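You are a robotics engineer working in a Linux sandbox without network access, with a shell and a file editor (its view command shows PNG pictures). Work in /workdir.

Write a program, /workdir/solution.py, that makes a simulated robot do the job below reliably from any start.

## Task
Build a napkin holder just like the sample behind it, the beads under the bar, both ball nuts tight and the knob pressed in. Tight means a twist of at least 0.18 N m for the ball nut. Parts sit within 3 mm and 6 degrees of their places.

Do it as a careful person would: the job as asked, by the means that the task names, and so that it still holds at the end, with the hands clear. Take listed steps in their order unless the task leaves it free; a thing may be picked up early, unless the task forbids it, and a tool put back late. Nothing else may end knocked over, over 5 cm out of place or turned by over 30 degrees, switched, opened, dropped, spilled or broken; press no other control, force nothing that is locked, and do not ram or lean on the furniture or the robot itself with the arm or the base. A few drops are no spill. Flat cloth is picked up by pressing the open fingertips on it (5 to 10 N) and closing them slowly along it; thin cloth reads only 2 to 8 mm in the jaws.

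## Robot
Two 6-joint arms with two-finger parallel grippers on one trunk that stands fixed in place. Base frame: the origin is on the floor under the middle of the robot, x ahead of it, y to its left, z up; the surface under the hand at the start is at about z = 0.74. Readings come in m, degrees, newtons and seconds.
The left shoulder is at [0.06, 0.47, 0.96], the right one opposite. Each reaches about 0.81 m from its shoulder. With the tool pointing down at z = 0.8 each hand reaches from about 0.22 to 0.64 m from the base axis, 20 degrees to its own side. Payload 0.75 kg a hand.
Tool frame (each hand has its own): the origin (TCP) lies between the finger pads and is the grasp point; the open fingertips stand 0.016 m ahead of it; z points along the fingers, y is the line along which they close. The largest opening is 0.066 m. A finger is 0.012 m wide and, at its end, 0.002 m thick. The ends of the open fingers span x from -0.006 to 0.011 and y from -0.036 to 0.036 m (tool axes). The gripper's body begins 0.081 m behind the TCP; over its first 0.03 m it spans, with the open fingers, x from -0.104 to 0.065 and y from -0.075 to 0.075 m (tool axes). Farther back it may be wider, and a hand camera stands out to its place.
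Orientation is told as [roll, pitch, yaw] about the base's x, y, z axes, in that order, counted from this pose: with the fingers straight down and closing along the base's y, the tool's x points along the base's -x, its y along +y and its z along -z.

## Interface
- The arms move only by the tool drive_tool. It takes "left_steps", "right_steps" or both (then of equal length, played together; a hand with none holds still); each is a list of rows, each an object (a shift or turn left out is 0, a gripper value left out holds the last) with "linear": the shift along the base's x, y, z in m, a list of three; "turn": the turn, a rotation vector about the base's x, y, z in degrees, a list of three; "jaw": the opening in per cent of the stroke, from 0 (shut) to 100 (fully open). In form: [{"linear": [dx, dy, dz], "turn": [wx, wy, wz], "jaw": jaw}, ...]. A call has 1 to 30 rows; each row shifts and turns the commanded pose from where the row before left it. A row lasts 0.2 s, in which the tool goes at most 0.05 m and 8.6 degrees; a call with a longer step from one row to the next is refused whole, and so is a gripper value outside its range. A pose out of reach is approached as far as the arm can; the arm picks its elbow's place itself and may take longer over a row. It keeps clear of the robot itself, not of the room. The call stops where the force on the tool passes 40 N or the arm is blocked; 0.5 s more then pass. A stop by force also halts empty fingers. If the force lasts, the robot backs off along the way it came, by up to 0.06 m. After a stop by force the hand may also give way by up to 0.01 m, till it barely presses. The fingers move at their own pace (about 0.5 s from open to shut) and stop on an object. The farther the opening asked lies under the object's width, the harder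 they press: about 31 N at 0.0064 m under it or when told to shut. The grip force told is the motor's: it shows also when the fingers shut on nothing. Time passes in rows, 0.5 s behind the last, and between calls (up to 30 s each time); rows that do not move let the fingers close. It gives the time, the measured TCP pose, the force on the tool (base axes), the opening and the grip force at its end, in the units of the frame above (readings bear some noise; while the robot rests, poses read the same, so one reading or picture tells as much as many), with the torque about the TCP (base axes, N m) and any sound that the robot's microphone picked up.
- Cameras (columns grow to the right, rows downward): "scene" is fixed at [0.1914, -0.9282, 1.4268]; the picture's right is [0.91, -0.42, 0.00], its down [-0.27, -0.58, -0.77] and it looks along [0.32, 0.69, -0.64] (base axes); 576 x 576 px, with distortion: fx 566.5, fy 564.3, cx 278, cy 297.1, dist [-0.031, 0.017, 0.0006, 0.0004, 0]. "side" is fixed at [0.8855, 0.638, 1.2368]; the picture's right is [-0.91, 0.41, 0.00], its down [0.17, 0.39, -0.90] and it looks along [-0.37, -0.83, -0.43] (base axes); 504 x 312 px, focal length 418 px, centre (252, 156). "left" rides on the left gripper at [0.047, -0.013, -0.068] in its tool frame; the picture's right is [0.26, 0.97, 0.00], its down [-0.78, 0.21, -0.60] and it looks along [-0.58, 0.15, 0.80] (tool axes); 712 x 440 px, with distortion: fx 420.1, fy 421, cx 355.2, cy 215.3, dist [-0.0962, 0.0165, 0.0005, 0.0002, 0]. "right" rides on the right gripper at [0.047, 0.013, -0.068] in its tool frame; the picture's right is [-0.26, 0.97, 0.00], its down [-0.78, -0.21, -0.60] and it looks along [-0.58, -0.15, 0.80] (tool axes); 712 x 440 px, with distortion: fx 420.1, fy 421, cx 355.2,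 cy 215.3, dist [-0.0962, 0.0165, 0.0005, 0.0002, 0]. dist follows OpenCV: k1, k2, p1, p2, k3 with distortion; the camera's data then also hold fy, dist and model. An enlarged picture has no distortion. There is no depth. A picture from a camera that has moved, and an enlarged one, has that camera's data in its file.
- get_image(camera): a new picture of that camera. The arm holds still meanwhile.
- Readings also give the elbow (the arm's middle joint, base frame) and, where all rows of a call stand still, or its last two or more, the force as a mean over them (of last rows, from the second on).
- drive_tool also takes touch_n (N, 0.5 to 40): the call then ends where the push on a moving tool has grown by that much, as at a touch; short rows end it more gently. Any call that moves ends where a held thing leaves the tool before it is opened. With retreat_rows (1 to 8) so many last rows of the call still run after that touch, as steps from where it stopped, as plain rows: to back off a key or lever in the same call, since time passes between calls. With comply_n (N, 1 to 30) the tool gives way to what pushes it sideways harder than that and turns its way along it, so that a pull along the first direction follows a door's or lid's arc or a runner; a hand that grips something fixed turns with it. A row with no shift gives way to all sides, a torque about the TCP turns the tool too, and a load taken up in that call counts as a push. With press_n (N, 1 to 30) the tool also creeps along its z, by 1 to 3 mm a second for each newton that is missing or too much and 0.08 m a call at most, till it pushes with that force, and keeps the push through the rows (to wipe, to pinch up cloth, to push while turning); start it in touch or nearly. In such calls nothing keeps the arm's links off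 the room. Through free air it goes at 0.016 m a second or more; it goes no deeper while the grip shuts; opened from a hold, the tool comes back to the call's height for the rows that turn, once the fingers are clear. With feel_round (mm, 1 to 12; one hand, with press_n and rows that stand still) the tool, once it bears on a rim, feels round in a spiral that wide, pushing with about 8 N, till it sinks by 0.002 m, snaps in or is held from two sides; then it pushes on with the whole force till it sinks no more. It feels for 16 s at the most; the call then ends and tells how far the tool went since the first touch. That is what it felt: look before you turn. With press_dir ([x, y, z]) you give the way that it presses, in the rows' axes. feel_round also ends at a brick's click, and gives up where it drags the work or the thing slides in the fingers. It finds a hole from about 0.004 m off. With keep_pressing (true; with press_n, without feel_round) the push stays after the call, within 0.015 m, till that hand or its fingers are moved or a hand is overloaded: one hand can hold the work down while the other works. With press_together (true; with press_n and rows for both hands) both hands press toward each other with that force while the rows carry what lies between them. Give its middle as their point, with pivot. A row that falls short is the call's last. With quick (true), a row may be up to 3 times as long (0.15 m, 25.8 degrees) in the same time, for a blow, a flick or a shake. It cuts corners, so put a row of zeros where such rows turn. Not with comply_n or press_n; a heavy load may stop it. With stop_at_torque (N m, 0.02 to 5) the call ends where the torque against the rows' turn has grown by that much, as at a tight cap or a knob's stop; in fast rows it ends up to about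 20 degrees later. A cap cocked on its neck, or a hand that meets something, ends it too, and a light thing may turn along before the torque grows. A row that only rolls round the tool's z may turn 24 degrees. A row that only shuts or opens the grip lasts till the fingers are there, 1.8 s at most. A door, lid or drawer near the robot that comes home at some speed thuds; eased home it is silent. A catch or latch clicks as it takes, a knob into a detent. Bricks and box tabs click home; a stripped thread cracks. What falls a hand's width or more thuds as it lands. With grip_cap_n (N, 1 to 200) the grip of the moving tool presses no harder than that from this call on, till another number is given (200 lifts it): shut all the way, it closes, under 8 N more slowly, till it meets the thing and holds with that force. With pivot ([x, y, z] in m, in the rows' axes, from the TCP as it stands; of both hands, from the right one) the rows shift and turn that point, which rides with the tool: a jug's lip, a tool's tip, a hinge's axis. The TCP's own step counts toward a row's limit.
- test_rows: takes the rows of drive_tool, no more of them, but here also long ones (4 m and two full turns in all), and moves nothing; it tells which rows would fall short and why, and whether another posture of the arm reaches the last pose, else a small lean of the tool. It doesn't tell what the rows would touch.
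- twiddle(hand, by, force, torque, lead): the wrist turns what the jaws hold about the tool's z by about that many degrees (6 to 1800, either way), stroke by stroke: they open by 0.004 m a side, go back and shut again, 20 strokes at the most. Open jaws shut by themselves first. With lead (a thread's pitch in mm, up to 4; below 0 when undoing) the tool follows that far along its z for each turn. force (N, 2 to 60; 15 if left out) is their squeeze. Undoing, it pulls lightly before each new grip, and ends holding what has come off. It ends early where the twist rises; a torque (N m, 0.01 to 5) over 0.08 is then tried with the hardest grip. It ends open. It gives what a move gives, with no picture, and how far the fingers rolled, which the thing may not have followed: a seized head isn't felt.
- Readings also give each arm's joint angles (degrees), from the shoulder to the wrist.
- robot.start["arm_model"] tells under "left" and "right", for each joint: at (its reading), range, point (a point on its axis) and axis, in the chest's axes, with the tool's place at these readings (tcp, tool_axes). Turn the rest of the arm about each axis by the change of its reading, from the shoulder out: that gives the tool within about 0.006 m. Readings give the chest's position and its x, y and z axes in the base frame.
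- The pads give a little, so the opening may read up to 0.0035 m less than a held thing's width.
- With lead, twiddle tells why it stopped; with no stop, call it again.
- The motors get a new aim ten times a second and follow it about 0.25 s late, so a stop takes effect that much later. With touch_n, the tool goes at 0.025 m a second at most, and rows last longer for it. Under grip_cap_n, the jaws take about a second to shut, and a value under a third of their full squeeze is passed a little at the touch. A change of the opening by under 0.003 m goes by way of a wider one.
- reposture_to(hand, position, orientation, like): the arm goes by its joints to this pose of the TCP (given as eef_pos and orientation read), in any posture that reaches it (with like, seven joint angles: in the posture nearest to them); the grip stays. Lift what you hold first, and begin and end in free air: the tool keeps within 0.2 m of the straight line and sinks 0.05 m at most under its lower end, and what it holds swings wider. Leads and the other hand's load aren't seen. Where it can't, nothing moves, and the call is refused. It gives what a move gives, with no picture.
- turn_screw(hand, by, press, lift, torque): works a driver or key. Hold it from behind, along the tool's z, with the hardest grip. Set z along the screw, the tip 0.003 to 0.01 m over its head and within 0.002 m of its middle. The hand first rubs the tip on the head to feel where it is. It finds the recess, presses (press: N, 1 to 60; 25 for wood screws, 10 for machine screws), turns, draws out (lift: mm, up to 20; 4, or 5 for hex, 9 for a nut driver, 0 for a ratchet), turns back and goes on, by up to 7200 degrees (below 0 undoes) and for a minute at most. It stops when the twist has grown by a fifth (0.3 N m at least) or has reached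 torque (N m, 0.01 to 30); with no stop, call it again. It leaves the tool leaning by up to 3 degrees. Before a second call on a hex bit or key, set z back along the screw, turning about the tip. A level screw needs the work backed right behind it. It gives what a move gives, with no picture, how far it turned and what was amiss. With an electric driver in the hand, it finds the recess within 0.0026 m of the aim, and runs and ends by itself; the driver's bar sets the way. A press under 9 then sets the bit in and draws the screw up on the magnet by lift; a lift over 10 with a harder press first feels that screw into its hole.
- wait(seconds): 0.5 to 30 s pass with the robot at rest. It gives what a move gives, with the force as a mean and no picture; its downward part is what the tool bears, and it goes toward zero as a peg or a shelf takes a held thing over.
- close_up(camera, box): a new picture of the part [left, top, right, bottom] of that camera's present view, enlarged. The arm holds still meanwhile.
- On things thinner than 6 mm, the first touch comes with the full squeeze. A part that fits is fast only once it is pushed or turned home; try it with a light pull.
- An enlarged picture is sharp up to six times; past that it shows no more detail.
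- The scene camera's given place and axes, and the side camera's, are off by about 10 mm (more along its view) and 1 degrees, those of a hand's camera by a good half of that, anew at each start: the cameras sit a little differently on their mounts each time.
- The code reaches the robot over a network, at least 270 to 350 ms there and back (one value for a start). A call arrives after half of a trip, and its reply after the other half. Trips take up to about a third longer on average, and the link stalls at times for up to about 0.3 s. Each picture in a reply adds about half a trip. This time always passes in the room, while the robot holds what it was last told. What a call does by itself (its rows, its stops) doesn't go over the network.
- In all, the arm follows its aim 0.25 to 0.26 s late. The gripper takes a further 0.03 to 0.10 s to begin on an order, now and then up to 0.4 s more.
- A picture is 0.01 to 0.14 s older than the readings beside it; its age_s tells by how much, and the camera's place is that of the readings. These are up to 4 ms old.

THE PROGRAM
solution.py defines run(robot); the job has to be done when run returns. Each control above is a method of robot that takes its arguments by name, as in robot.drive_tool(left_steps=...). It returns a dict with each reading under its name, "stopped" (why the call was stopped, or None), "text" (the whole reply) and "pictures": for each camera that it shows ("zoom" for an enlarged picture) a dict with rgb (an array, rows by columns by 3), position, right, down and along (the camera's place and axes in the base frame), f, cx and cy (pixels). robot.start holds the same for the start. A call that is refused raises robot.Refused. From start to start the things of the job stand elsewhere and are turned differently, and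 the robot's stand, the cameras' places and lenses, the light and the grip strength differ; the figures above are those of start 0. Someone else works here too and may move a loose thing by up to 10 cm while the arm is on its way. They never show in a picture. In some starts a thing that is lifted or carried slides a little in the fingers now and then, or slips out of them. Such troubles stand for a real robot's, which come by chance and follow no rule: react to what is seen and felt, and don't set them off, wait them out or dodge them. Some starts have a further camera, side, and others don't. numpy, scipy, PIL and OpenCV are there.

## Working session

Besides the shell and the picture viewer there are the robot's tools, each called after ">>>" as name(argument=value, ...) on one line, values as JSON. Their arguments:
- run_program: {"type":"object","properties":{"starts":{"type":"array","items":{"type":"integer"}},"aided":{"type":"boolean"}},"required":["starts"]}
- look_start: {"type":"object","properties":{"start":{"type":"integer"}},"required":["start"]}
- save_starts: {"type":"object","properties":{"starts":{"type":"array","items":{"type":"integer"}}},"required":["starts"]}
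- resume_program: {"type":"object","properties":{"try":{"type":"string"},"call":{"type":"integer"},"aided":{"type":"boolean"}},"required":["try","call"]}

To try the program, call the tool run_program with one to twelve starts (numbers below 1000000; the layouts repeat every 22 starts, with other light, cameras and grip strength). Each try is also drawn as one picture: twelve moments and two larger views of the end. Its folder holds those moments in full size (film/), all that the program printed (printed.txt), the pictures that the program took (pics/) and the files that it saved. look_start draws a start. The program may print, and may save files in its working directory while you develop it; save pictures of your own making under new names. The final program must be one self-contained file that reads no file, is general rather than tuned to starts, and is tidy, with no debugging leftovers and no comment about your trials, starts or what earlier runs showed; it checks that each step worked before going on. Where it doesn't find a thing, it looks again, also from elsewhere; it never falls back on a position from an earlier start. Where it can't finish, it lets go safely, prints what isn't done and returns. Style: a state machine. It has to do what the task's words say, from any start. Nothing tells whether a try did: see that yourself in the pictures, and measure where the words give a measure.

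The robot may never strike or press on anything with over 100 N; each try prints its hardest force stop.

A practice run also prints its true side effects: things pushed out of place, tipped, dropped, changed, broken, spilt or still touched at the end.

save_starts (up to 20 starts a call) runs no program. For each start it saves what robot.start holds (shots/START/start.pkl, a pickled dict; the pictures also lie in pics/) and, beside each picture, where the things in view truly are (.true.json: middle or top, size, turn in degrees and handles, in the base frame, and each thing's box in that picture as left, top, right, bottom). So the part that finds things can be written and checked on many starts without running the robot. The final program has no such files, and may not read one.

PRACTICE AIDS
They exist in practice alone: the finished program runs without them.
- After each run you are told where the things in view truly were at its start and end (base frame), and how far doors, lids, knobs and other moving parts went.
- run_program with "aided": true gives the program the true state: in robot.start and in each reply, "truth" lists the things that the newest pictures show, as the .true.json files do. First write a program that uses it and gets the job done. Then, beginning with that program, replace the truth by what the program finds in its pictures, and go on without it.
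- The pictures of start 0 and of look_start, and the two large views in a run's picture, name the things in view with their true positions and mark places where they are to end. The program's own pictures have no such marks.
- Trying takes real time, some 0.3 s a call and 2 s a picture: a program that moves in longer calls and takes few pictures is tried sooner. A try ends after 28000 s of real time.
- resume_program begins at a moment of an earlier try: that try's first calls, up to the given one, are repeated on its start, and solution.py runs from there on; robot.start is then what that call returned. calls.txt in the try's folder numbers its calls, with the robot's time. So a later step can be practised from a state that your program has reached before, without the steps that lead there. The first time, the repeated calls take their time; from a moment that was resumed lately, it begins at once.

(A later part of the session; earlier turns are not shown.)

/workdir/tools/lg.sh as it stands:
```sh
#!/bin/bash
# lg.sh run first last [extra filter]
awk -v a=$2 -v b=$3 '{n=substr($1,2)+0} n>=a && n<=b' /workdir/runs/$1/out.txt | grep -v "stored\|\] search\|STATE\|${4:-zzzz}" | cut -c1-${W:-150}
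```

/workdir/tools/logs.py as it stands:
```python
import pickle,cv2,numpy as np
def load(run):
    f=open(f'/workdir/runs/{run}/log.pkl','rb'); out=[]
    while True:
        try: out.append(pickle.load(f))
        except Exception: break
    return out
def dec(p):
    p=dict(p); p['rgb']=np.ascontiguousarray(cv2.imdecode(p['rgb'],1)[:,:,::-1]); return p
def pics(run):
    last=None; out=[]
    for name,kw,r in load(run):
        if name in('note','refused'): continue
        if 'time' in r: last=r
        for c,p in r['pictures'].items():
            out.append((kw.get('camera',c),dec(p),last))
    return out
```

```bash
cd /workdir/tools; python3 t_calls.py 026_start10 480 488 | cut -c1-200; python3 t_calls.py 026_start5 719 726 | cut -c1-200; K=1 python3 t_f.py 026_start10 2 477 518
```

```text
480 r 5 cmd [ 0.  -0.1 -9.7] [0. 0. 0.] got [ 0.4  0.3 -5.8] q [ 32.   32.   80.7   2.9  65.3 -72.1] F [-0.2 -2.   3.4] w21.3 t947.4 
481 r 2 cmd [-0.9 -0.6 -2.1] [-0.2  0.3  0. ] got [-0.5 -0.6 -3.7] q [ 31.9  32.4  80.7   3.   65.2 -72.1] F [0.4 0.5 1.2] w21.3 t948.6 
482 r 2 cmd [-0.9 -0.6 -2.1] [-0.2  0.3  0. ] got [-0.4  0.  -1.7] q [ 31.9  32.4  81.1   3.1  64.8 -72.1] F [ 1.9 -0.3  1.7] w21.3 t950.0 
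483 r 3 cmd [  0.   -0.1 -11.7] [0. 0. 0.] got [ 0.  -0.1 -9.2] q [ 31.9  33.2  81.5   3.1  63.7 -72.1] F [-3.3 -2.7  5.2] w21.3 t951.4 
484 r 2 cmd [ 0.  -0.  -2.8] [0. 0. 0.] got [ 0.1  0.  -0.1] q [ 31.9  33.3  81.4   3.1  63.8 -72.1] F [-3.6 -2.5  8.4] w21.3 t952.7 
485 r 2 cmd [ 0.  -0.  -2.5] [0. 0. 0.] got [ 1.2  0.  -0.2] q [ 31.9  33.3  81.4   3.   63.4 -72.1] F [-1.5 -0.9 11.9] w21.3 t954.0 
486 r 2 cmd [ 0.  -0.  -2.5] [0. 0. 0.] got [ 1.3  0.4 -0.3] q [ 31.9  33.3  81.5   2.9  63.  -72.1] F [ 0.1 -2.2 13.4] w21.3 t955.3 
487 r 5 cmd [-0.1 -0.   0. ] [0.  0.  1.2] got [ 0.3  0.  -0.1] q [ 31.8  33.3  81.5   2.9  62.8 -72.9] F [-1.6 -2.4 13.4] w21.3 t957.2 
488 r 5 cmd [0.2 0.  0. ] [ 0.   0.  -2.4] got [1.2 0.2 0.1] q [ 31.8  33.2  81.6   2.8  62.4 -71.1] F [ 2.2 -0.7 13.7] w21.3 t959.1 
719 r 4 cmd [ 0.   0.  -8.4] [0. 0. 0.] got [ 0.7  0.7 -2.6] q [49.2 40.3 65.1 -1.  65.9 18.9] F [ 0.  -0.5  1.9] w21.3 t1451.5 
720 r 3 cmd [ 0.   0.  -5.7] [0. 0. 0.] got [-0.5 -0.8 -6.4] q [49.2 40.4 66.  -1.1 64.9 19. ] F [ 0.  -0.8  1.3] w21.3 t1453.0 
721 r 4 cmd [  0.1   0.1 -13.4] [0. 0. 0.] got [ -0.4   0.2 -11.8] q [49.2 41.1 67.3 -1.2 62.7 19. ] F [ 0.5 -0.6  3.5] w21.3 t1454.6 
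722 r 2 cmd [ 0.  0. -1.] [0. 0. 0.] got [0. 0. 0.] q [49.2 41.1 67.3 -1.2 62.6 19. ] F [-0.3 -1.7  5.5] w21.3 t1455.8 
723 r 2 cmd [ 0.   0.  -1.1] [0. 0. 0.] got [0.1 0.1 0. ] q [49.2 41.1 67.3 -1.2 62.6 19. ] F [ 0.1 -0.7  5.9] w21.3 t1457.1 
724 r 2 cmd [ 0.   0.  -1.1] [0. 0. 0.] got [0.1 0.1 0. ] q [49.2 41.1 67.4 -1.2 62.5 19. ] F [-0.9 -2.2  6.7] w21.3 t1458.3 
725 r 5 cmd [-0.  0.  0.] [0.  0.  1.2] got [0.1 0.2 0. ] q [49.2 41.2 67.  -1.1 62.9 18.4] F [-3.7 -5.1  6. ] w21.3 t1460.1 
726 r 5 cmd [ 0. -0.  0.] [ 0.   0.  -2.4] got [ 0.5 -0.2  0.1] q [49.3 41.2 67.1 -1.6 62.7 20.7] F [-2.6 -2.9  5.5] w21.3 t1462.0 
```

View /workdir/view/out.png

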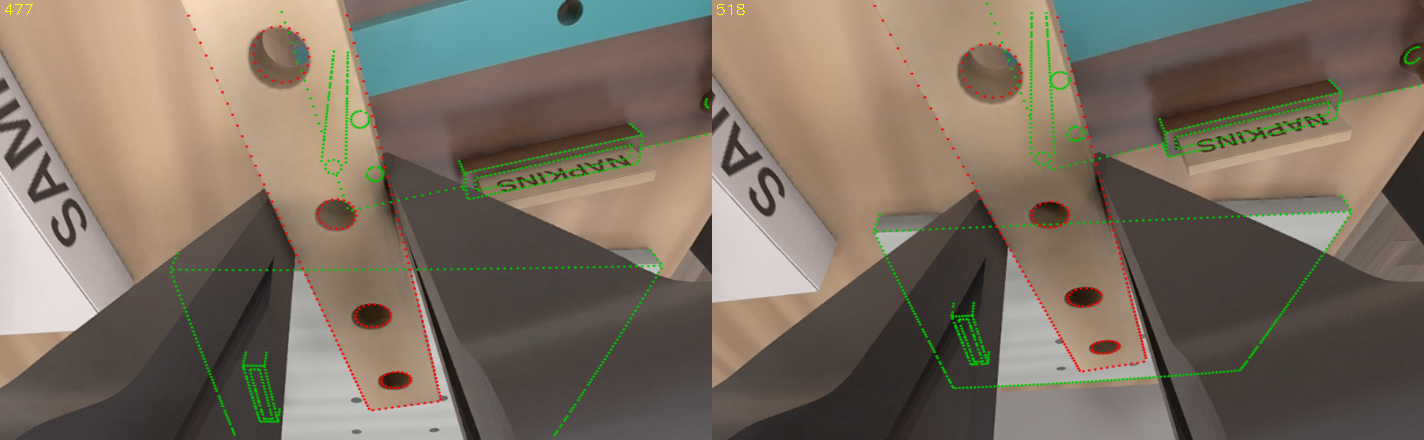

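```bash
cd /workdir; for r in runs/02[346]_start*; do awk -v r=$r '/MOVE/{k=$3" "$4} /\] in \[/{s=$0; sub(/.*in \[ */,"",s); split(s,a," "); if (a[3]+0>2.2 || a[3]+0<-2) print r, k, substr($0,1,80)}' $r/out.txt; done; cd tools;  python3 t_calls.py 026_start0 279 282 | cut -c1-170; python3 t_calls.py 026_start4 153 157 | cut -c1-170; RAW= python3 t_z.py 026_start4 50 3 6 461 480 512
```

```text
runs/026_start0 bead right [119] in [-1.48 -0.78  2.54 -0.11  0.22 -0.3 ] [-5.7 -5.7 14.3]
runs/026_start0 collar left [859] in [ 0.56  0.47  3.22 -0.05  0.01 -0.16] [-1.1  2.4  6.5]
runs/026_start5 rail right [860] in [ 0.33  0.37  3.48  0.17 -0.89 -1.83] [-1.6 -0.9 15.3]
279 l 9 cmd [ 20.7   4.5 -33.7] [-0.1 -0.   0.7] got [ 23.3  -4.8 -20.6] q [ 42.4  44.2  70.9 -28.3  43.2  58.4] F [ 1.7 -2.  12.1] w21.9 t608.1 
280 l 8 cmd [ -6.6   4.7 -13.4] [0.8 2.  0.5] got [ 0.2  6.7 -1.2] q [ 41.8  44.   71.3 -27.5  43.8  58. ] F [-0.7  0.6 16.8] w22.4 t610.5 
281 l 25 cmd [-282.   454.5  225.4] [-23.6  17.5  88.7] got [-291.2  457.5  202.3] q [-28.8 -25.7 119.6   1.3  85.5  61. ] F [2.  1.  1.6] w22.0 t616.4 
153 r 7 cmd [ 15.9  24.3 -10.7] [ 0.3 -0.1  0.1] got [18.9 28.3  0.4] q [ 50.2  54.4  56.   13.1  29.1 -18.6] F [0.9 1.5 6.1] w22.0 t309.2 
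154 r 8 cmd [ -2.8  -4.4 -12.1] [-1.5  0.8  0.4] got [-3.5  0.5 -0.6] q [ 50.5  54.1  56.4  13.   29.2 -18.7] F [ 0.   0.6 11.6] w21.9 t311.7 
155 r 8 cmd [ 0.6 -4.  -9.1] [-0.9  0.5 -0. ] got [-1.8  1.8 -0.4] q [ 50.6  54.3  56.1  13.   29.4 -18.8] F [-2.2 -0.2 15.5] w22.2 t314.1 
156 r 29 cmd [-225.  -644.6  232.8] [   9.6   51.  -145.2] got [-222.7 -653.3  206. ] q [-30.  -24.8 118.6   1.9  87.3  61.5] F [ 2.3 -1.3  1.5] w21.8 t320.8 
```

View /workdir/view/out.png

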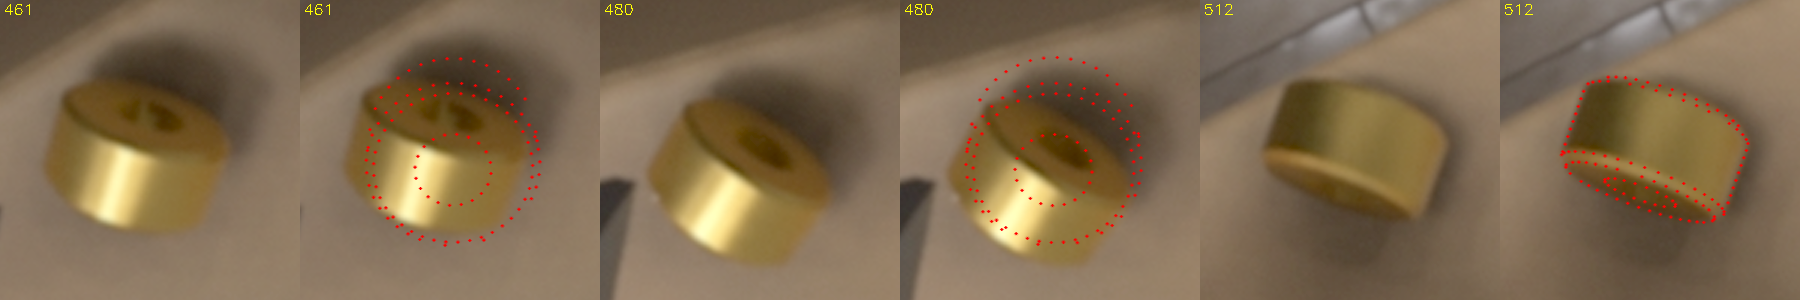

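```bash
cd /workdir; sed -n 28,121p src/h_finding.py
```

```text
def share(view, tint, size):
    """For each pixel, how much of the square of that many pixels around it has the tint."""
    return cv2.blur(view.tinted(tint).astype(np.float32), (size, size))


def within(view, pixels):
    """What the view shows inside the outline of these pixels."""
    mask = np.zeros(view.blind.shape, np.uint8)
    if len(pixels) > 2:
        cv2.fillConvexPoly(mask, cv2.convexHull(np.round(pixels).astype(np.int32)), 1)
    return cv2.erode(mask, np.ones((3, 3), np.uint8)) > view.blind


def steep(view, points):
    """Whether the view looks down on each point steeply enough to tell what lies there."""
    sight = points - view.T[:3, 3]
    return np.linalg.norm(sight[..., :2], axis=-1) < -1.15 * sight[..., 2]


def paleness(view, pixels):
    """How light and yellow the view is at these pixels, which tells pale wood from dark."""
    u, v = np.round(pixels).astype(int).T
    light, _, yellow = np.median(view.hues()[v, u], 0)
    return light + 8 * yellow


def spot_fixture(views, fixture, members, corners, taken):
    """The best fit of a fixture between two corners that lies on none of the fixtures taken, or None."""
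    coarse = overhead(views, corners[0] - mm(150, 150, 0), corners[1] + mm(150, 150, 0), 0.003)
    if fixture.tint is TEAL:
        gate = share(coarse, TEAL, 25) > 0.02
    else:
        gate = share(coarse, fixture.tint, 35) > 0.35
    for other in taken:
        gate &= ~coarse.covered(other.members[0][0].solids, other.T)
    poses = [pose((0, 0, fixture.level), R) for R in turns(4, 180)]
    fits = []
    for _, pixel, index in sweep(coarse, members, poses, gate, 5):
        T = pose(coarse.on_level(pixel, fixture.level)[0], poses[index][:3, :3])
        if all(norm((T - fit.T)[:2, 3]) > 0.02 for fit in fits):
            fine = overhead(views, *around(T[:3, 3], 0.23), 0.0015)
            both = [locate(fine, members, T @ pose(R=R), spread((0.005, 0.005, 0.004), (0.7, 0.7, 2))) for R in HALF_TURNS[:2]]
            fits.append(max(both, key=lambda fit: fit.merit))
            if fits[-1].support > 0.8:
                break
    return max((fit for fit in fits if fit.support > 0.6 and fit.count > 100), key=lambda fit: fit.merit, default=None)


def match_part(view, world, part, T, doubt, wide=True):
    """Fit a part near T; the fit's worth joins how well its edges and its colour agree."""
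    fit = locate(view, part.members, T, doubt, world.screens(view, T, part.kind.length / 2 + 0.01, part), wide)
    inside = within(view, fit.pixels)
    colour = view.tinted(part.kind.tint)[inside].sum() / (inside.sum() + 1)
    fit.worth = fit.support * min(1.0, 0.4 + colour) * min(1.0, 0.5 + fit.count / 50) - 0.008 * fit.cost
    return fit


def identify(view, world, relief, part, pixel, turned):
    """The best fit of a loose part whose middle is seen near the pixel, turned about as the pose turned tells."""
    kind, guesses, fits = part.kind, [], []
    for level, shift in itertools.product((TABLE_Z, TRAY_Z), JITTER):
        T = relief.lay(kind, pose(view.on_level(pixel, level + turned[2, 3])[0] + shift, turned[:3, :3]))
        T = pose(view.on_level(pixel, T[2, 3])[0], T[:3, :3])
        if all(abs(T[2, 3] - other[2, 3]) > 0.003 or norm(difference(T, other)[3:]) > 5 * DEG for other in guesses):
            guesses.append(T)
    for T in guesses:
        tilt = 0.3 if np.abs(T[2, :3]).max() > 0.9999 else 4
        fit = match_part(view, world, part, T, spread((0.003, 0.003, 0.001), (tilt, tilt, 2 if kind.length > 0.05 else 8)),
                         kind.length > 0.1)
        rest = min((abs(relief.lay(kind, shifted(fit.T, shift / 2))[2, 3] - fit.T[2, 3]) for shift in JITTER))
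        fit.worth -= min(0.3, 20 * max(rest - 0.003, 0))
        fits.append(fit)
    return max(fits, key=lambda fit: fit.worth)


def spot_part(view, world, part, rests, most, zone):
    """The fits of a loose part in an overhead view, the best first: away from all known parts, and where zone is true."""
    kind = part.kind
    solids = [(thing, apply(thing.T @ M, corners)) for thing in world.things(part) for shape, M in thing.members
              for corners in shape.solids]
    known = view.covered([c for thing, c in solids if isinstance(thing, Part) or c[:, 2].max() > TABLE_Z + 0.035], SAME)
    free = view.tinted(kind.tint) & (cv2.dilate(known.astype(np.uint8), np.ones((5, 5), np.uint8)) == 0)
    gate = cv2.dilate((cv2.blur(free.astype(np.float32), (5, 5)) > 0.6).astype(np.uint8), np.ones((11, 11), np.uint8)) > known
    v, u = np.mgrid[4:view.height:8, 4:view.width:8]
    gate &= np.kron(zone(view.on_level(np.c_[u.ravel(), v.ravel()], TABLE_Z + 0.01)).reshape(u.shape), np.ones((8, 8), bool))
    poses = kind.resting(rests)
    places = sweep(view, part.members, [shifted(T, UP * (TABLE_Z + 0.008)) for T in poses], gate, most)
    relief = Relief(world.things(part)) if places else None
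    fits = [identify(view, world, relief, part, pixel, poses[index]) for _, pixel, index in places]
    for fit in fits:
        inside = within(view, fit.pixels)
        fit.worth -= known[inside].sum() / (inside.sum() + 1) / 2
    return sorted(fits, key=lambda fit: -fit.worth)
```

```bash
cd /workdir; F="confirm\|\] go"; W=140 tools/lg.sh 026_start0 644 795 "$F\|look" | grep -v "settle" | head -60; grep -n "search rail\|gone" runs/026_start0/out.txt | cut -c1-150; echo; W=140 tools/lg.sh 026_start15 585 655 "$F" | head -70; W=140 tools/lg.sh 026_start10 63 112 "$F\|look"; grep -n "search\|gone" runs/026_start10/out.txt | head -24 | cut -c1-150
```

```text
[644] inspect rail 0.94 0.95/342 [-0.46 -0.54 -0.71 -0.15 -1.41  0.63]
[644] CHECK rail -0.7
[644] MOVE rail left 0.0/10.3 False [0.36 0.28 0.75] [0.5  0.14 0.77]
[647] refind rail 0.46 0.46/112 [ 0.37  1.01 -0.06 -0.28 -0.41 -0.28]
[647]   other 0.76 0.73 0.74/80 [ 17.33 -10.79   0.17  -0.04  -0.03  -0.24]
[649] refind rail 0.48 0.48/106 [ 0.26 -2.31  0.03  0.27 -0.29  0.15]
[649]   other 0.52 0.48 0.49/141 [35.34 -2.24  0.35  0.   -0.03  0.18]
[649] TROUBLE a rail is not where it was
[665] inspect rail 0.00 0.00/0 [0. 0. 0. 0. 0. 0.]
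[667] inspect rail 0.00 0.00/0 [0. 0. 0. 0. 0. 0.]
[670] inspect rail 0.19 0.21/295 [ 0.09  0.1  -1.95 -0.79 -3.12  0.35]
[672] inspect rail 0.00 0.00/0 [0. 0. 0. 0. 0. 0.]
[675] inspect rail 0.00 0.00/0 [0. 0. 0. 0. 0. 0.]
[677] inspect rail 0.00 0.00/0 [0. 0. 0. 0. 0. 0.]
[679] inspect rail 0.00 0.00/0 [0. 0. 0. 0. 0. 0.]
[681] inspect rail 0.00 0.00/0 [0. 0. 0. 0. 0. 0.]
[683] inspect rail 0.15 0.18/17 [-0.16 -0.3   0.57  1.39 -0.68  0.09]
[685] inspect rail 0.00 0.00/0 [0. 0. 0. 0. 0. 0.]
[687] inspect rail 0.00 0.00/0 [0. 0. 0. 0. 0. 0.]
[689] inspect rail 0.00 0.00/0 [0. 0. 0. 0. 0. 0.]
[689] MOVE rail left 2.9/14.2 False [0.73 0.28 0.75] [0.44 0.12 0.77]
[691] refind rail 0.34 0.51/141 [-0.24 -1.04 -0.04  0.12 -0.73  0.5 ]
[691]   other 0.73 0.70 0.70/88 [  -5.16  -13.11    0.09   -0.04    0.   -179.42]
[693] refind rail 0.67 0.68/100 [ 0.1  -2.82  0.02  0.54 -1.38 -0.46]
[693]   other 0.73 0.72 0.72/93 [-8.97 -2.98  0.18 -0.   -0.07 -0.13]
[700] down [ 0.37  0.46 -2.15 -0.1  -0.15  0.33] [-1.   0.9  1.8]
[701] grip 0.2 24.6 [ 0.38  1.08 -3.12  0.17 -0.2   0.19] [-0.4 -0.1  1.3]
[702] TROUBLE the fingers did not close on the rail
[716] MOVE rail left 2.2/13.7 False [0.72 0.27 0.75] [0.47 0.14 0.77]
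[718] refind rail 0.45 0.46/133 [ 0.73 -1.01  0.09  0.32 -1.97 -0.56]
[718]   other 0.49 0.48 0.48/111 [-6.37 -1.07 -0.15  0.01  0.06 -0.03]
[718] TROUBLE a rail is not where it was
[734] inspect rail 0.00 0.00/0 [0. 0. 0. 0. 0. 0.]
[736] inspect rail 0.00 0.00/0 [0. 0. 0. 0. 0. 0.]
[739] inspect rail 0.07 0.25/123 [-2.11  0.69  1.52 -1.76 -6.91  1.78]
[741] inspect rail 0.00 0.00/0 [0. 0. 0. 0. 0. 0.]
[744] inspect rail 0.00 0.00/0 [0. 0. 0. 0. 0. 0.]
[746] inspect rail 0.00 0.00/0 [0. 0. 0. 0. 0. 0.]
[748] inspect rail 0.00 0.00/0 [0. 0. 0. 0. 0. 0.]
[750] inspect rail 0.00 0.00/0 [0. 0. 0. 0. 0. 0.]
[752] inspect rail 0.00 0.00/0 [0. 0. 0. 0. 0. 0.]
[754] inspect rail 0.00 0.00/0 [0. 0. 0. 0. 0. 0.]
[757] inspect rail 0.00 0.00/0 [0. 0. 0. 0. 0. 0.]
[760] inspect rail 0.00 0.00/0 [0. 0. 0. 0. 0. 0.]
[762] inspect rail 0.00 0.00/0 [0. 0. 0. 0. 0. 0.]
[765] inspect rail 0.15 0.18/83 [-0.48  0.34 -0.28 -1.81 -4.56 -0.37]
[768] inspect rail 0.15 0.22/214 [ 0.29  0.15 -8.05  2.51 -2.3   0.13]
[771] inspect rail 0.19 0.22/299 [ 0.54  0.03  2.89 -5.14  1.53  0.58]
[773] inspect rail 0.00 0.00/0 [0. 0. 0. 0. 0. 0.]
[775] inspect rail 0.22 0.27/47 [ 0.01  0.06  0.29 -0.47  0.48 -0.33]
[777] inspect rail 0.17 0.20/258 [ 0.21  0.12  0.93 -3.49 -1.52  0.4 ]
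[777] MOVE rail right 0.5/7.4 False [ 0.31 -0.28  0.75] [ 0.48 -0.42  0.77]
[779] refind rail 0.37 0.41/209 [-0.74  2.36  0.17  3.56 -0.46  2.19]
[779]   other 0.95 0.85 0.87/172 [-1.72  1.61 -8.88  5.96 44.53  0.02]
[779] MOVE rail right 0.1/0.1 True [ 0.31 -0.28  0.75] [ 0.35 -0.15  0.83]
[781] refind rail 0.95 0.95/181 [ 0.74 -0.07 -0.49  0.06 -0.59  0.01]
[781]   other 0.97 0.94 0.95/182 [ 0.73 -0.06 -0.49  0.02 -0.49  0.01]
[787] down [ 0.97  1.21 -0.25 -0.13 -0.33 -0.19] [-0.9 -1.3  5.5]
[788] grip 21.4 31.0 [-2.49  2.09 -0.49 -0.32  0.17  0.11] [-5.4 -2.6 10.3]
[789] lift [-0.42  4.07 23.58 -0.31  0.23  0.23] [-0.5 -1.1 -2.6]
36:[37] search rail (0.96, array([ 453.04, -602.16,  760.86]), array([0.16, 0.11, 0.98]))
37:[37] search rail (0.53, array([ 301.74, -457.52,  751.25]), array([ 0.  ,  1.  , -0.01]))
63:[39] search rail (0.28, array([567.51, 268.85, 751.53]), array([0., 1., 0.]))
74:[42] search rail (0.73, array([ 527.59, -246.19,  782.52]), array([-0.2 ,  0.98,  0.06]))
83:[44] search rail (0.32, array([ 553.6 , -594.14,  753.97]), array([0.01, 0.71, 0.71]))
93:[47] search rail (0.45, array([560.05, 222.46, 750.69]), array([-0.,  1., -0.]))
102:[49] search rail (0.45, array([671.95,  89.95, 753.96]), array([-0.03,  0.72,  0.69]))
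111:[51] search rail (0.42, array([453.87, 227.01, 753.43]), array([ 0.01, -0.65,  0.76]))
117:[53] search rail (0.41, array([762.62, 280.31, 751.08]), array([ 0.,  1., -0.]))
120:[55] search rail (0.32, array([201.13,   7.6 , 750.99]), array([-0.,  1.,  0.]))
124:[58] search rail (0.67, array([ 528.91, -241.97,  782.05]), array([-0.27,  0.95,  0.16]))
127:[60] search rail (0.73, array([ 738.52, -104.98,  750.87]), array([-0.,  1.,  0.]))
131:[63] search rail (0.83, array([359.22, 277.38, 750.93]), array([-0.,  1., -0.]))
689:[663] search rail (0.57, array([ 307.39, -375.56,  745.93]), array([-0.,  0.,  1.]))
695:[665] search rail (0.74, array([460.  , 220.54, 766.77]), array([0., 1., 0.]))
699:[667] search rail (0.32, array([579.7 , 235.82, 745.63]), array([0., 0., 1.]))
704:[670] search rail (0.36, array([ 448.14, -246.15,  828.52]), array([-0.48,  0.85,  0.22]))
708:[672] search rail (0.3, array([ 509.61, -330.1 ,  746.1 ]), array([0., 0., 1.]))
713:[675] search rail (0.5, array([276.56, 135.5 , 745.95]), array([ 0., -0.,  1.]))
717:[677] search rail (0.46, array([538.01, 226.55, 750.92]), array([ 0.  ,  1.  , -0.01]))
721:[679] search rail (0.5, array([380.08, 270.87, 751.06]), array([-0.  ,  1.  , -0.01]))
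725:[681] search rail (0.53, array([541.2 , 272.97, 750.89]), array([-0.  ,  1.  , -0.01]))
729:[683] search rail (0.42, array([283.57,  25.6 , 746.09]), array([0., 0., 1.]))
733:[685] search rail (0.38, array([573.47, -31.6 , 746.11]), array([ 0.  , -0.01,  1.  ]))
737:[687] search rail (0.36, array([560.7 , 342.23, 751.07]), array([-0.,  1.,  0.]))
741:[689] search rail (0.82, array([729.84, 281.96, 750.89]), array([0., 1., 0.]))
777:[732] search rail (0.64, array([ 306.89, -375.72,  746.01]), array([ 0., -0.,  1.]))
783:[734] search rail (0.55, array([676.36, 281.72, 750.95]), array([ 0.,  1., -0.]))
787:[736] search rail (0.3, array([553.62, 270.28, 751.46]), array([0., 1., 0.]))
792:[739] search rail (0.17, array([ 414.19, -150.58,  824.16]), array([-0.15,  0.14,  0.98]))
796:[741] search rail (0.31, array([ 552.06, -592.71,  753.83]), array([-0.01,  0.71,  0.71]))
801:[744] search rail (0.46, array([645.28, 269.43, 750.6 ]), array([-0.,  1., -0.]))
805:[746] search rail (0.47, array([573.84, 289.97, 751.05]), array([-0.,  1., -0.]))
809:[748] search rail (0.18, array([610.13,  69.54, 770.66]), array([0.02, 0.7 , 0.72]))
813:[750] search rail (0.44, array([452.33, 228.62, 754.14]), array([ 0.03, -0.74,  0.67]))
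817:[752] search rail (0.35, array([423.48, 369.24, 746.03]), array([0., 0., 1.]))
821:[754] search rail (0.52, array([575.2 , 233.57, 752.3 ]), array([ 0.  , -0.69,  0.73]))
826:[757] search rail (0.48, array([749.92, -94.81, 751.  ]), array([-0.,  1.,  0.]))
831:[760] search rail (0.48, array([220.53, 193.28, 745.81]), array([ 0., -0.,  1.]))
835:[762] search rail (0.38, array([378.66, 376.34, 750.86]), array([-0.,  1., -0.]))
840:[765] search rail (0.25, array([ 447.28, -146.54,  820.  ]), array([-0.2 , -0.08,  0.98]))
845:[768] search rail (0.47, array([292.93,  13.69, 751.28]), array([ 0.,  1., -0.]))
850:[771] search rail (0.52, array([ 345.17, -216.45,  817.27]), array([ 0.66,  0.75, -0.04]))
854:[773] search rail (0.31, array([ 565.14, -330.35,  751.02]), array([0., 1., 0.]))
858:[775] search rail (0.4, array([ 423.93, -336.21,  754.22]), array([ 0.02, -0.51,  0.86]))
862:[777] search rail (0.91, array([ 309.57, -284.11,  754.32]), array([-0.08, -0.7 ,  0.71]))

[587]   settle 4 [ 0.29  0.12 -0.47] [ 0.06  0.14 -0.32]
[588] sink [2.64 2.02 0.64] [ 0.7 -0.8  7.3] 0.0
[591] look right
[591] hold pale spindle [(0.86, 90)] [-0.05 -0.01  0.07  0.02  0.05 -0.01]
[593] look right base 0.94/132/18
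[597]   settle 3 [0.22 0.43 0.33] [-0.03 -0.16  0.1 ]
[598] sink [-0.27  0.54  0.96] [ 1.7 -0.9  6. ] 0.0
[599] sink [ 0.42  0.76 -0.06] [3.8 0.9 8.7] 2.5
[602] look right
[602] hold pale spindle [(0.87, 90)] [-0.    0.    0.01 -0.04  0.05  0.01]
[604] look right loosened base 0.90/122/2
[607]   settle 2 [-0.02  0.01 -0.81] [0.18 0.12 0.08]
[608] sink [3.33 1.1  1.31] [ 1.3 -0.8  8.1] 0.0
[611] look right
[611] hold pale spindle [(0.86, 90)] [-0.03 -0.01  0.01  0.01  0.01 -0.  ]
[613] look right base 0.95/129/1
[619]   settle 5 [-0.6  -0.34 -0.71] [-0.24  0.34 -0.1 ]
[620] sink [ 1.51  2.34 -0.13] [-0.1 -0.7  9.4] 0.0
[623] look right
[623] hold pale spindle [(0.85, 93)] [ 0.41  0.05  1.09  0.01 -0.05  0.  ]
[625] look right loosened base 0.93/126/2
[631]   settle 5 [0.38 0.33 0.76] [ 0.02 -0.07  0.03]
[632] sink [ 0.11 -1.94 -0.09] [0.7 0.  6.8] 0.0
[635] look right
[635] hold pale spindle [(0.85, 93)] [-0.11 -0.05  0.18 -0.02  0.07 -0.  ]
[637] look right loosened base 0.82/140/3
[641]   settle 3 [-0.1   0.22  0.02] [-0.09 -0.07 -0.04]
[642] sink [ 2.76  1.08 -0.32] [0.2 0.2 9.4] 0.0
[645] look right
[645] hold pale spindle [(0.88, 94)] [-0.02 -0.03  0.01  0.1   0.42 -0.03]
[647] look right base 0.86/137/4
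[652]   settle 4 [ 0.54  0.36 -0.07] [-0.08 -0.12 -0.11]
[653] sink [-0.22  2.93  0.38] [ 0.7 -0.2  7.7] 0.0
[654] TROUBLE the pale spindle does not go in
[65] LOOSEN collar [0.45 0.17 0.74] [ 0. -0.  1.] None
[67] refind collar 0.97 0.97/56 [-0.03 -0.6  -0.02 -0.12 -0.1   0.  ]
[67] LOOSEN knob [0.45 0.16 0.76] [-0.  0. -1.] None
[69] refind knob 0.09 0.13/72 [ 0.14  0.33 -0.02 -0.29 -0.02 -0.  ]
[69] TROUBLE a knob is not where it was
[85] MOVE bead right 0.7/1.5 True [0.32 0.06 0.76] [ 0.47 -0.21  0.77]
[87] refind bead 0.87 0.87/111 [-0.5   0.64  0.15 -0.93  0.    0.1 ]
[88]   settle 0 [0.13 0.33 0.21] [-0.25  0.12  0.1 ]
[89] down [-1.35 -1.78 -0.82  0.06  0.03 -0.01] [-1.1 -2.4  0.6]
[90] grip 16.9 32.9 [-1.61 -2.11 -1.36  0.    0.06 -0.01] [-0.9 -0.7  2. ]
[91] lift [-1.61 -0.78 18.86 -0.26  0.17  0.1 ] [ 0.1  1.1 -2.9]
[93] hold bead [(0.94, 73)] [ 0.05 -0.24 -0.18 -0.06 -0.43  0.05]
[95] hold bead [(0.92, 73)] [-0.01 -0.02  0.03 -0.04 -0.1   0.01]
[99]   settle 4 [0.25 0.13 0.49] [-0.1  -0.21  0.1 ]
[100] sink [ 0.4   0.4  -3.29] [ 0.1 -0.3  1.9] 0.0
[101] sink [-0.94  0.05 -6.45] [-0.2 -1.1  2.1] 2.5
[103] in [-0.95  0.07  0.69 -0.03  0.33  0.51] [ 0.1 -0.3  4.7]
[107] inspect bead 0.82 0.83/102 [-0.15  0.67  0.09 -0.06  0.16 -0.  ]
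[107] CHECK bead 0.1
[107] MOVE bead right 1.8/2.9 True [0.33 0.12 0.76] [ 0.32 -0.25  0.77]
[110] refind bead 0.00 0.02/96 [-1.99  1.03 -0.07 -0.01 -0.01  0.  ]
[110] TROUBLE a bead is not where it was
47:[41] search bar (0.98, array([ 646.42, -525.82,  758.55]), array([-0.15,  0.08,  0.99]))
48:[41] search rail (0.99, array([ 518.97, -529.46,  761.86]), array([ 0., -0.,  1.]))
49:[41] search rail (0.99, array([ 463.69, -481.04,  761.63]), array([ 0., -0.,  1.]))
50:[41] search knob (0.58, array([450.63, 158.29, 763.05]), array([-0.,  0., -1.]))
51:[41] search ball nut (1.0, array([ 372.9 , -585.03,  768.5 ]), array([-0., -0.,  1.]))
52:[41] search ball nut (1.0, array([ 400.16, -435.21,  768.49]), array([-0., -0.,  1.]))
53:[41] search bead (0.84, array([317.21,  63.31, 762.02]), array([-0.,  0.,  1.]))
54:[41] search bead (0.83, array([327.36, 124.6 , 762.02]), array([-0.,  0.,  1.]))
55:[41] search collar (0.94, array([261.95, 115.51, 743.98]), array([-0.,  0.,  1.]))
56:[41] search collar (0.38, array([ 377.83, -519.11,  760.02]), array([-0., -0.,  1.]))
58:[41] STATE search t=73 cpu=19
61:[43] search collar None
65:[46] search collar None
68:[48] search collar None
72:[51] search collar None
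75:[53] search collar None
79:[56] search collar None
82:[58] search collar None
86:[61] search collar None
89:[63] search collar None
92:[65] search collar (0.6, array([449.14, 166.44, 744.47]), array([ 0., -0.,  1.]))
112:[85] search knob (0.79, array([ 379.62, -515.56,  756.03]), array([-0., -0.,  1.]))
150:[127] search bead (0.8, array([363.54,  81.2 , 762.05]), array([-0.,  0.,  1.]))
```

```bash
cd /workdir; cp -r src bak/src_026; grep -n "^def contour" -A32 src/b_vision.py; grep -n "^class View" -A42 src/b_vision.py; grep -n "^def tool_axes" -A6 src/*.py; grep -n "^def around" -A4 src/*.py; cat tools/ed.py tools/lib.py | head -50
```

```text
277:def contour(view, members, T, others=(), spacing=4.0, whole=False):
278-    """The visible contour of members (shape, pose within T): points in T's axes, pixel normals, darker sides, owners."""
279-    to_camera = inv(view.T) @ T
280-    eye = inv(to_camera)[:3, 3]
281-    rows = []
282-    for owner, (shape, M) in enumerate(members):
283-        P, N, sign = shape.outline(apply(inv(M), eye))
284-        rows.append(np.c_[apply(M, P), N @ M[:3, :3].T, sign, np.full(len(P), owner)])
285-    rows = np.vstack(rows)
286-    local = apply(to_camera, rows[:, :3])
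287-    pixels = view.pixels(local)
288-    keep = (local[:, 2] > 0.02) & (whole or view.shows(pixels))
289-    rows, local, pixels = rows[keep], local[keep], pixels[keep]
290-    normals = unit((rows[:, 3:6] @ to_camera[:3, :3].T)[:, :2])
291-    cell = np.c_[pixels // spacing, np.arctan2(normals[:, 1], normals[:, 0]) // 0.8] @ vec(1e6, 1e2, 1)
292-    keep = np.sort(np.unique(cell, return_index=True)[1])
293-    rows, normals = rows[keep], normals[keep]
294-    hidden = np.zeros(len(rows), bool)
295-    for shape, M in members:
296-        hidden |= shape.hides(apply(inv(M), eye), apply(inv(M), rows[:, :3]), -0.0003)
297-    for shape, M, margin in others:
298-        back = inv(M) @ T
299-        hidden |= shape.hides(apply(back, eye), apply(back, rows[:, :3]), margin)
300-    return rows[~hidden, :3], normals[~hidden], rows[~hidden, 6], rows[~hidden, 7].astype(int)
301-
302-
303-def edge_candidates(view, pixels, normals, signs, reach):
304-    """Offsets along each normal at which the picture has an edge, and how much each is to be believed."""
305-    offsets = np.arange(-reach - 4, reach + 5, dtype=np.float32)
306-    line = pixels[:, None] + normals[:, None] * offsets[None, :, None]
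307-    along = np.c_[-normals[:, 1], normals[:, 0]][:, None] * 0.9
308-    ahead, behind = view.sample(line + along), view.sample(line - along)
309-    colours = (view.sample(line) + ahead + behind) / 3
149:class View:
150-    """A picture and the pose of the camera that took it."""
151-
152-    def __init__(self, picture):
153-        self.rgb = np.ascontiguousarray(picture["rgb"])
154-        self.height, self.width = self.rgb.shape[:2]
155-        self.f = vec(picture["f"], picture.get("fy") or picture["f"])
156-        self.centre = vec(picture["cx"], picture["cy"])
157-        self.dist = np.array(picture["dist"] if picture.get("dist") is not None else np.zeros(5), float)
158-        u, _, vt = np.linalg.svd(np.c_[picture["right"], picture["down"], picture["along"]])
159-        self.T = pose(picture["position"], u @ vt)
160-        self.blind = np.zeros((self.height, self.width), bool)
161-        self.marks, self._maps, self._hues = [], {}, None
162-
163-    @functools.cached_property
164-    def smooth(self):
165-        return cv2.GaussianBlur(self.rgb.astype(np.float32), (0, 0), 0.7)
166-
167-    def pixels(self, local):
168-        """Where points given in the camera's axes fall in the picture."""
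169-        xy = local[:, :2] / np.maximum(local[:, 2:], 1e-3)
170-        if self.dist.any():
171-            k1, k2, p1, p2, k3 = self.dist
172-            x, y = xy.T
173-            r2 = np.minimum(x * x + y * y, 2.0)
174-            xy = xy * (1 + r2 * (k1 + r2 * (k2 + r2 * k3)))[:, None] + np.c_[
175-                2 * p1 * x * y + p2 * (r2 + 2 * x * x), p1 * (r2 + 2 * y * y) + 2 * p2 * x * y]
176-        return xy * self.f + self.centre
177-
178-    def project(self, points):
179-        return self.pixels(apply(inv(self.T), np.atleast_2d(points)))
180-
181-    def rays(self, pixels):
182-        K = np.array([[self.f[0], 0, self.centre[0]], [0, self.f[1], self.centre[1]], [0, 0, 1]])
183-        xy = cv2.undistortPoints(np.asarray(pixels, float).reshape(-1, 1, 2), K, self.dist)[:, 0]
184-        return unit(np.c_[xy, np.ones(len(xy))]) @ self.T[:3, :3].T
185-
186-    def on_level(self, pixels, z):
187-        rays = self.rays(pixels)
188-        return self.T[:3, 3] + rays * ((z - self.T[2, 3]) / rays[:, 2])[:, None]
189-
190-    def shows(self, pixels, border=3):
191-        inside = ((pixels >= border) & (pixels < (self.width - border - 1, self.height - border - 1))).all(1)
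src/a_geometry.py:110:def tool_axes(yaw, tilt=0.0, lean=0.0):
src/a_geometry.py-111-    """Fingers down; the camera looks toward yaw, the fingertips are tilted that way and leant to its left."""
src/a_geometry.py-112-    return rot_z(yaw) @ rot_y(-tilt) @ rot_x(lean) @ TOOL_DOWN
src/a_geometry.py-113-
src/a_geometry.py-114-
src/a_geometry.py-115-# ---------------------------------------------------------------- arm kinematics
src/a_geometry.py-116-
src/h_finding.py:8:def around(point, distance):
src/h_finding.py-9-    """The corners of the square of table that reaches that far from the point."""
src/h_finding.py-10-    return vec(point[0] - distance, point[1] - distance, TABLE_Z), vec(point[0] + distance, point[1] + distance, TRAY_Z)
src/h_finding.py-11-
src/h_finding.py-12-
def sub(path, old, new):
    path='/workdir/src/'+path; s=open(path).read(); assert s.count(old)==1, (path, s.count(old), old); open(path,'w').write(s.replace(old,new))
def between(path, start, end, new):
    path='/workdir/src/'+path; s=open(path).read(); assert s.count(start)==1,(path,s.count(start),start); a=s.index(start); b=s.index(end,a+1) if end else len(s); open(path,'w').write(s[:a]+new+s[b:])
import sys,time,os
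sys.path.insert(0,'/workdir/tools')
from logs import *; from mont import mont
for _f in sorted(os.listdir('/workdir/src')):
    if _f[1]=='_' and _f.endswith('.py'): exec(compile(open('/workdir/src/'+_f).read(),_f,'exec'))
exec(open('/workdir/src/dev_log.py').read())
U6=np.array([1e3,1e3,1e3,1/DEG,1/DEG,1/DEG])
def draw(view,members,T,others=(),im=None,col=(0,255,0),sc=2,gamma=0.6):
    if im is None:
        im=cv2.resize(view.rgb[:,:,::-1],None,fx=sc,fy=sc,interpolation=cv2.INTER_CUBIC); im=np.ascontiguousarray((255*(im/255.)**gamma).astype(np.uint8))
    P,N,s,o=contour(view,members,T,others,3.0)
    if len(P):
        for p in view.project(apply(T,P)): cv2.circle(im,tuple(np.round(((p+.5)*sc-.5)*16).astype(int).tolist()),int(10*max(1,sc/2)),col,-1,cv2.LINE_AA,4)
    return im
def reading(r,h): return pose(r[h+'_eef_pos'],Rotation.from_euler('xyz',r[h+'_orientation'],degrees=True).as_matrix()@TOOL_DOWN)
from scipy.spatial import cKDTree
def dense(view,members,T):
    eye=apply(inv(T),view.T[:3,3]); Ps=[];Ns=[]
    for sh,M in members:
        P,N,_=sh.outline(apply(inv(M),eye)); Ps.append(apply(M,P)); Ns.append(N@M[:3,:3].T)
    P=np.vstack(Ps); N=unit(((np.vstack(Ns)@T[:3,:3].T)@view.T[:3,:3])[:,:2])
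    return view.project(apply(T,P)),N
def fit_params(make,G,keys,data,iters=4,reach=3,eps=5e-5,verbose=True):
    """data: list of [view,T,cov,others,extra]; make(G,extra)->members"""
    G=dict(G)
    for it in range(iters):
        A=np.eye(len(keys))/0.003**2; b=np.zeros(len(keys)); sup=[]
        cache={}
        for d in data:
            view,T,cov,others,ex=d
            key=repr(ex)
            if key not in cache: cache[key]=(make(G,ex),[make({**G,k:G[k]+eps},ex) for k in keys])
            mem,alts=cache[key]
            f=refine(view,mem,T,T,cov,others,(reach,3),3.0); d[1]=T=f.T; sup.append(f.support)
            P,N,S,_=contour(view,mem,T,others,3.0)
            if len(P)<6: continue
            px,J=pixel_rates(view,T,P,N); off,bel=edge_candidates(view,px,N,S,reach)
            like=bel*np.exp(-.5*(off/(reach*.5))**2); tot=like.sum(1); w=tot/(tot+.15); r=(like*off).sum(1)/(tot+1e-9)
            Jg=[]
            for m in alts:
                q,n=dense(view,m,T)
                i=cKDTree(np.c_[q,n*6]).query(np.c_[px,N*6])[1]
                dd=((q[i]-px)*n[i]).sum(1); dd[np.abs(dd)>1.5]=0
                Jg.append(dd/eps)
            Jg=np.array(Jg).T
            Hpp=(J*w[:,None]).T@J+np.linalg.inv(cov); Hpg=(J*w[:,None]).T@Jg
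```

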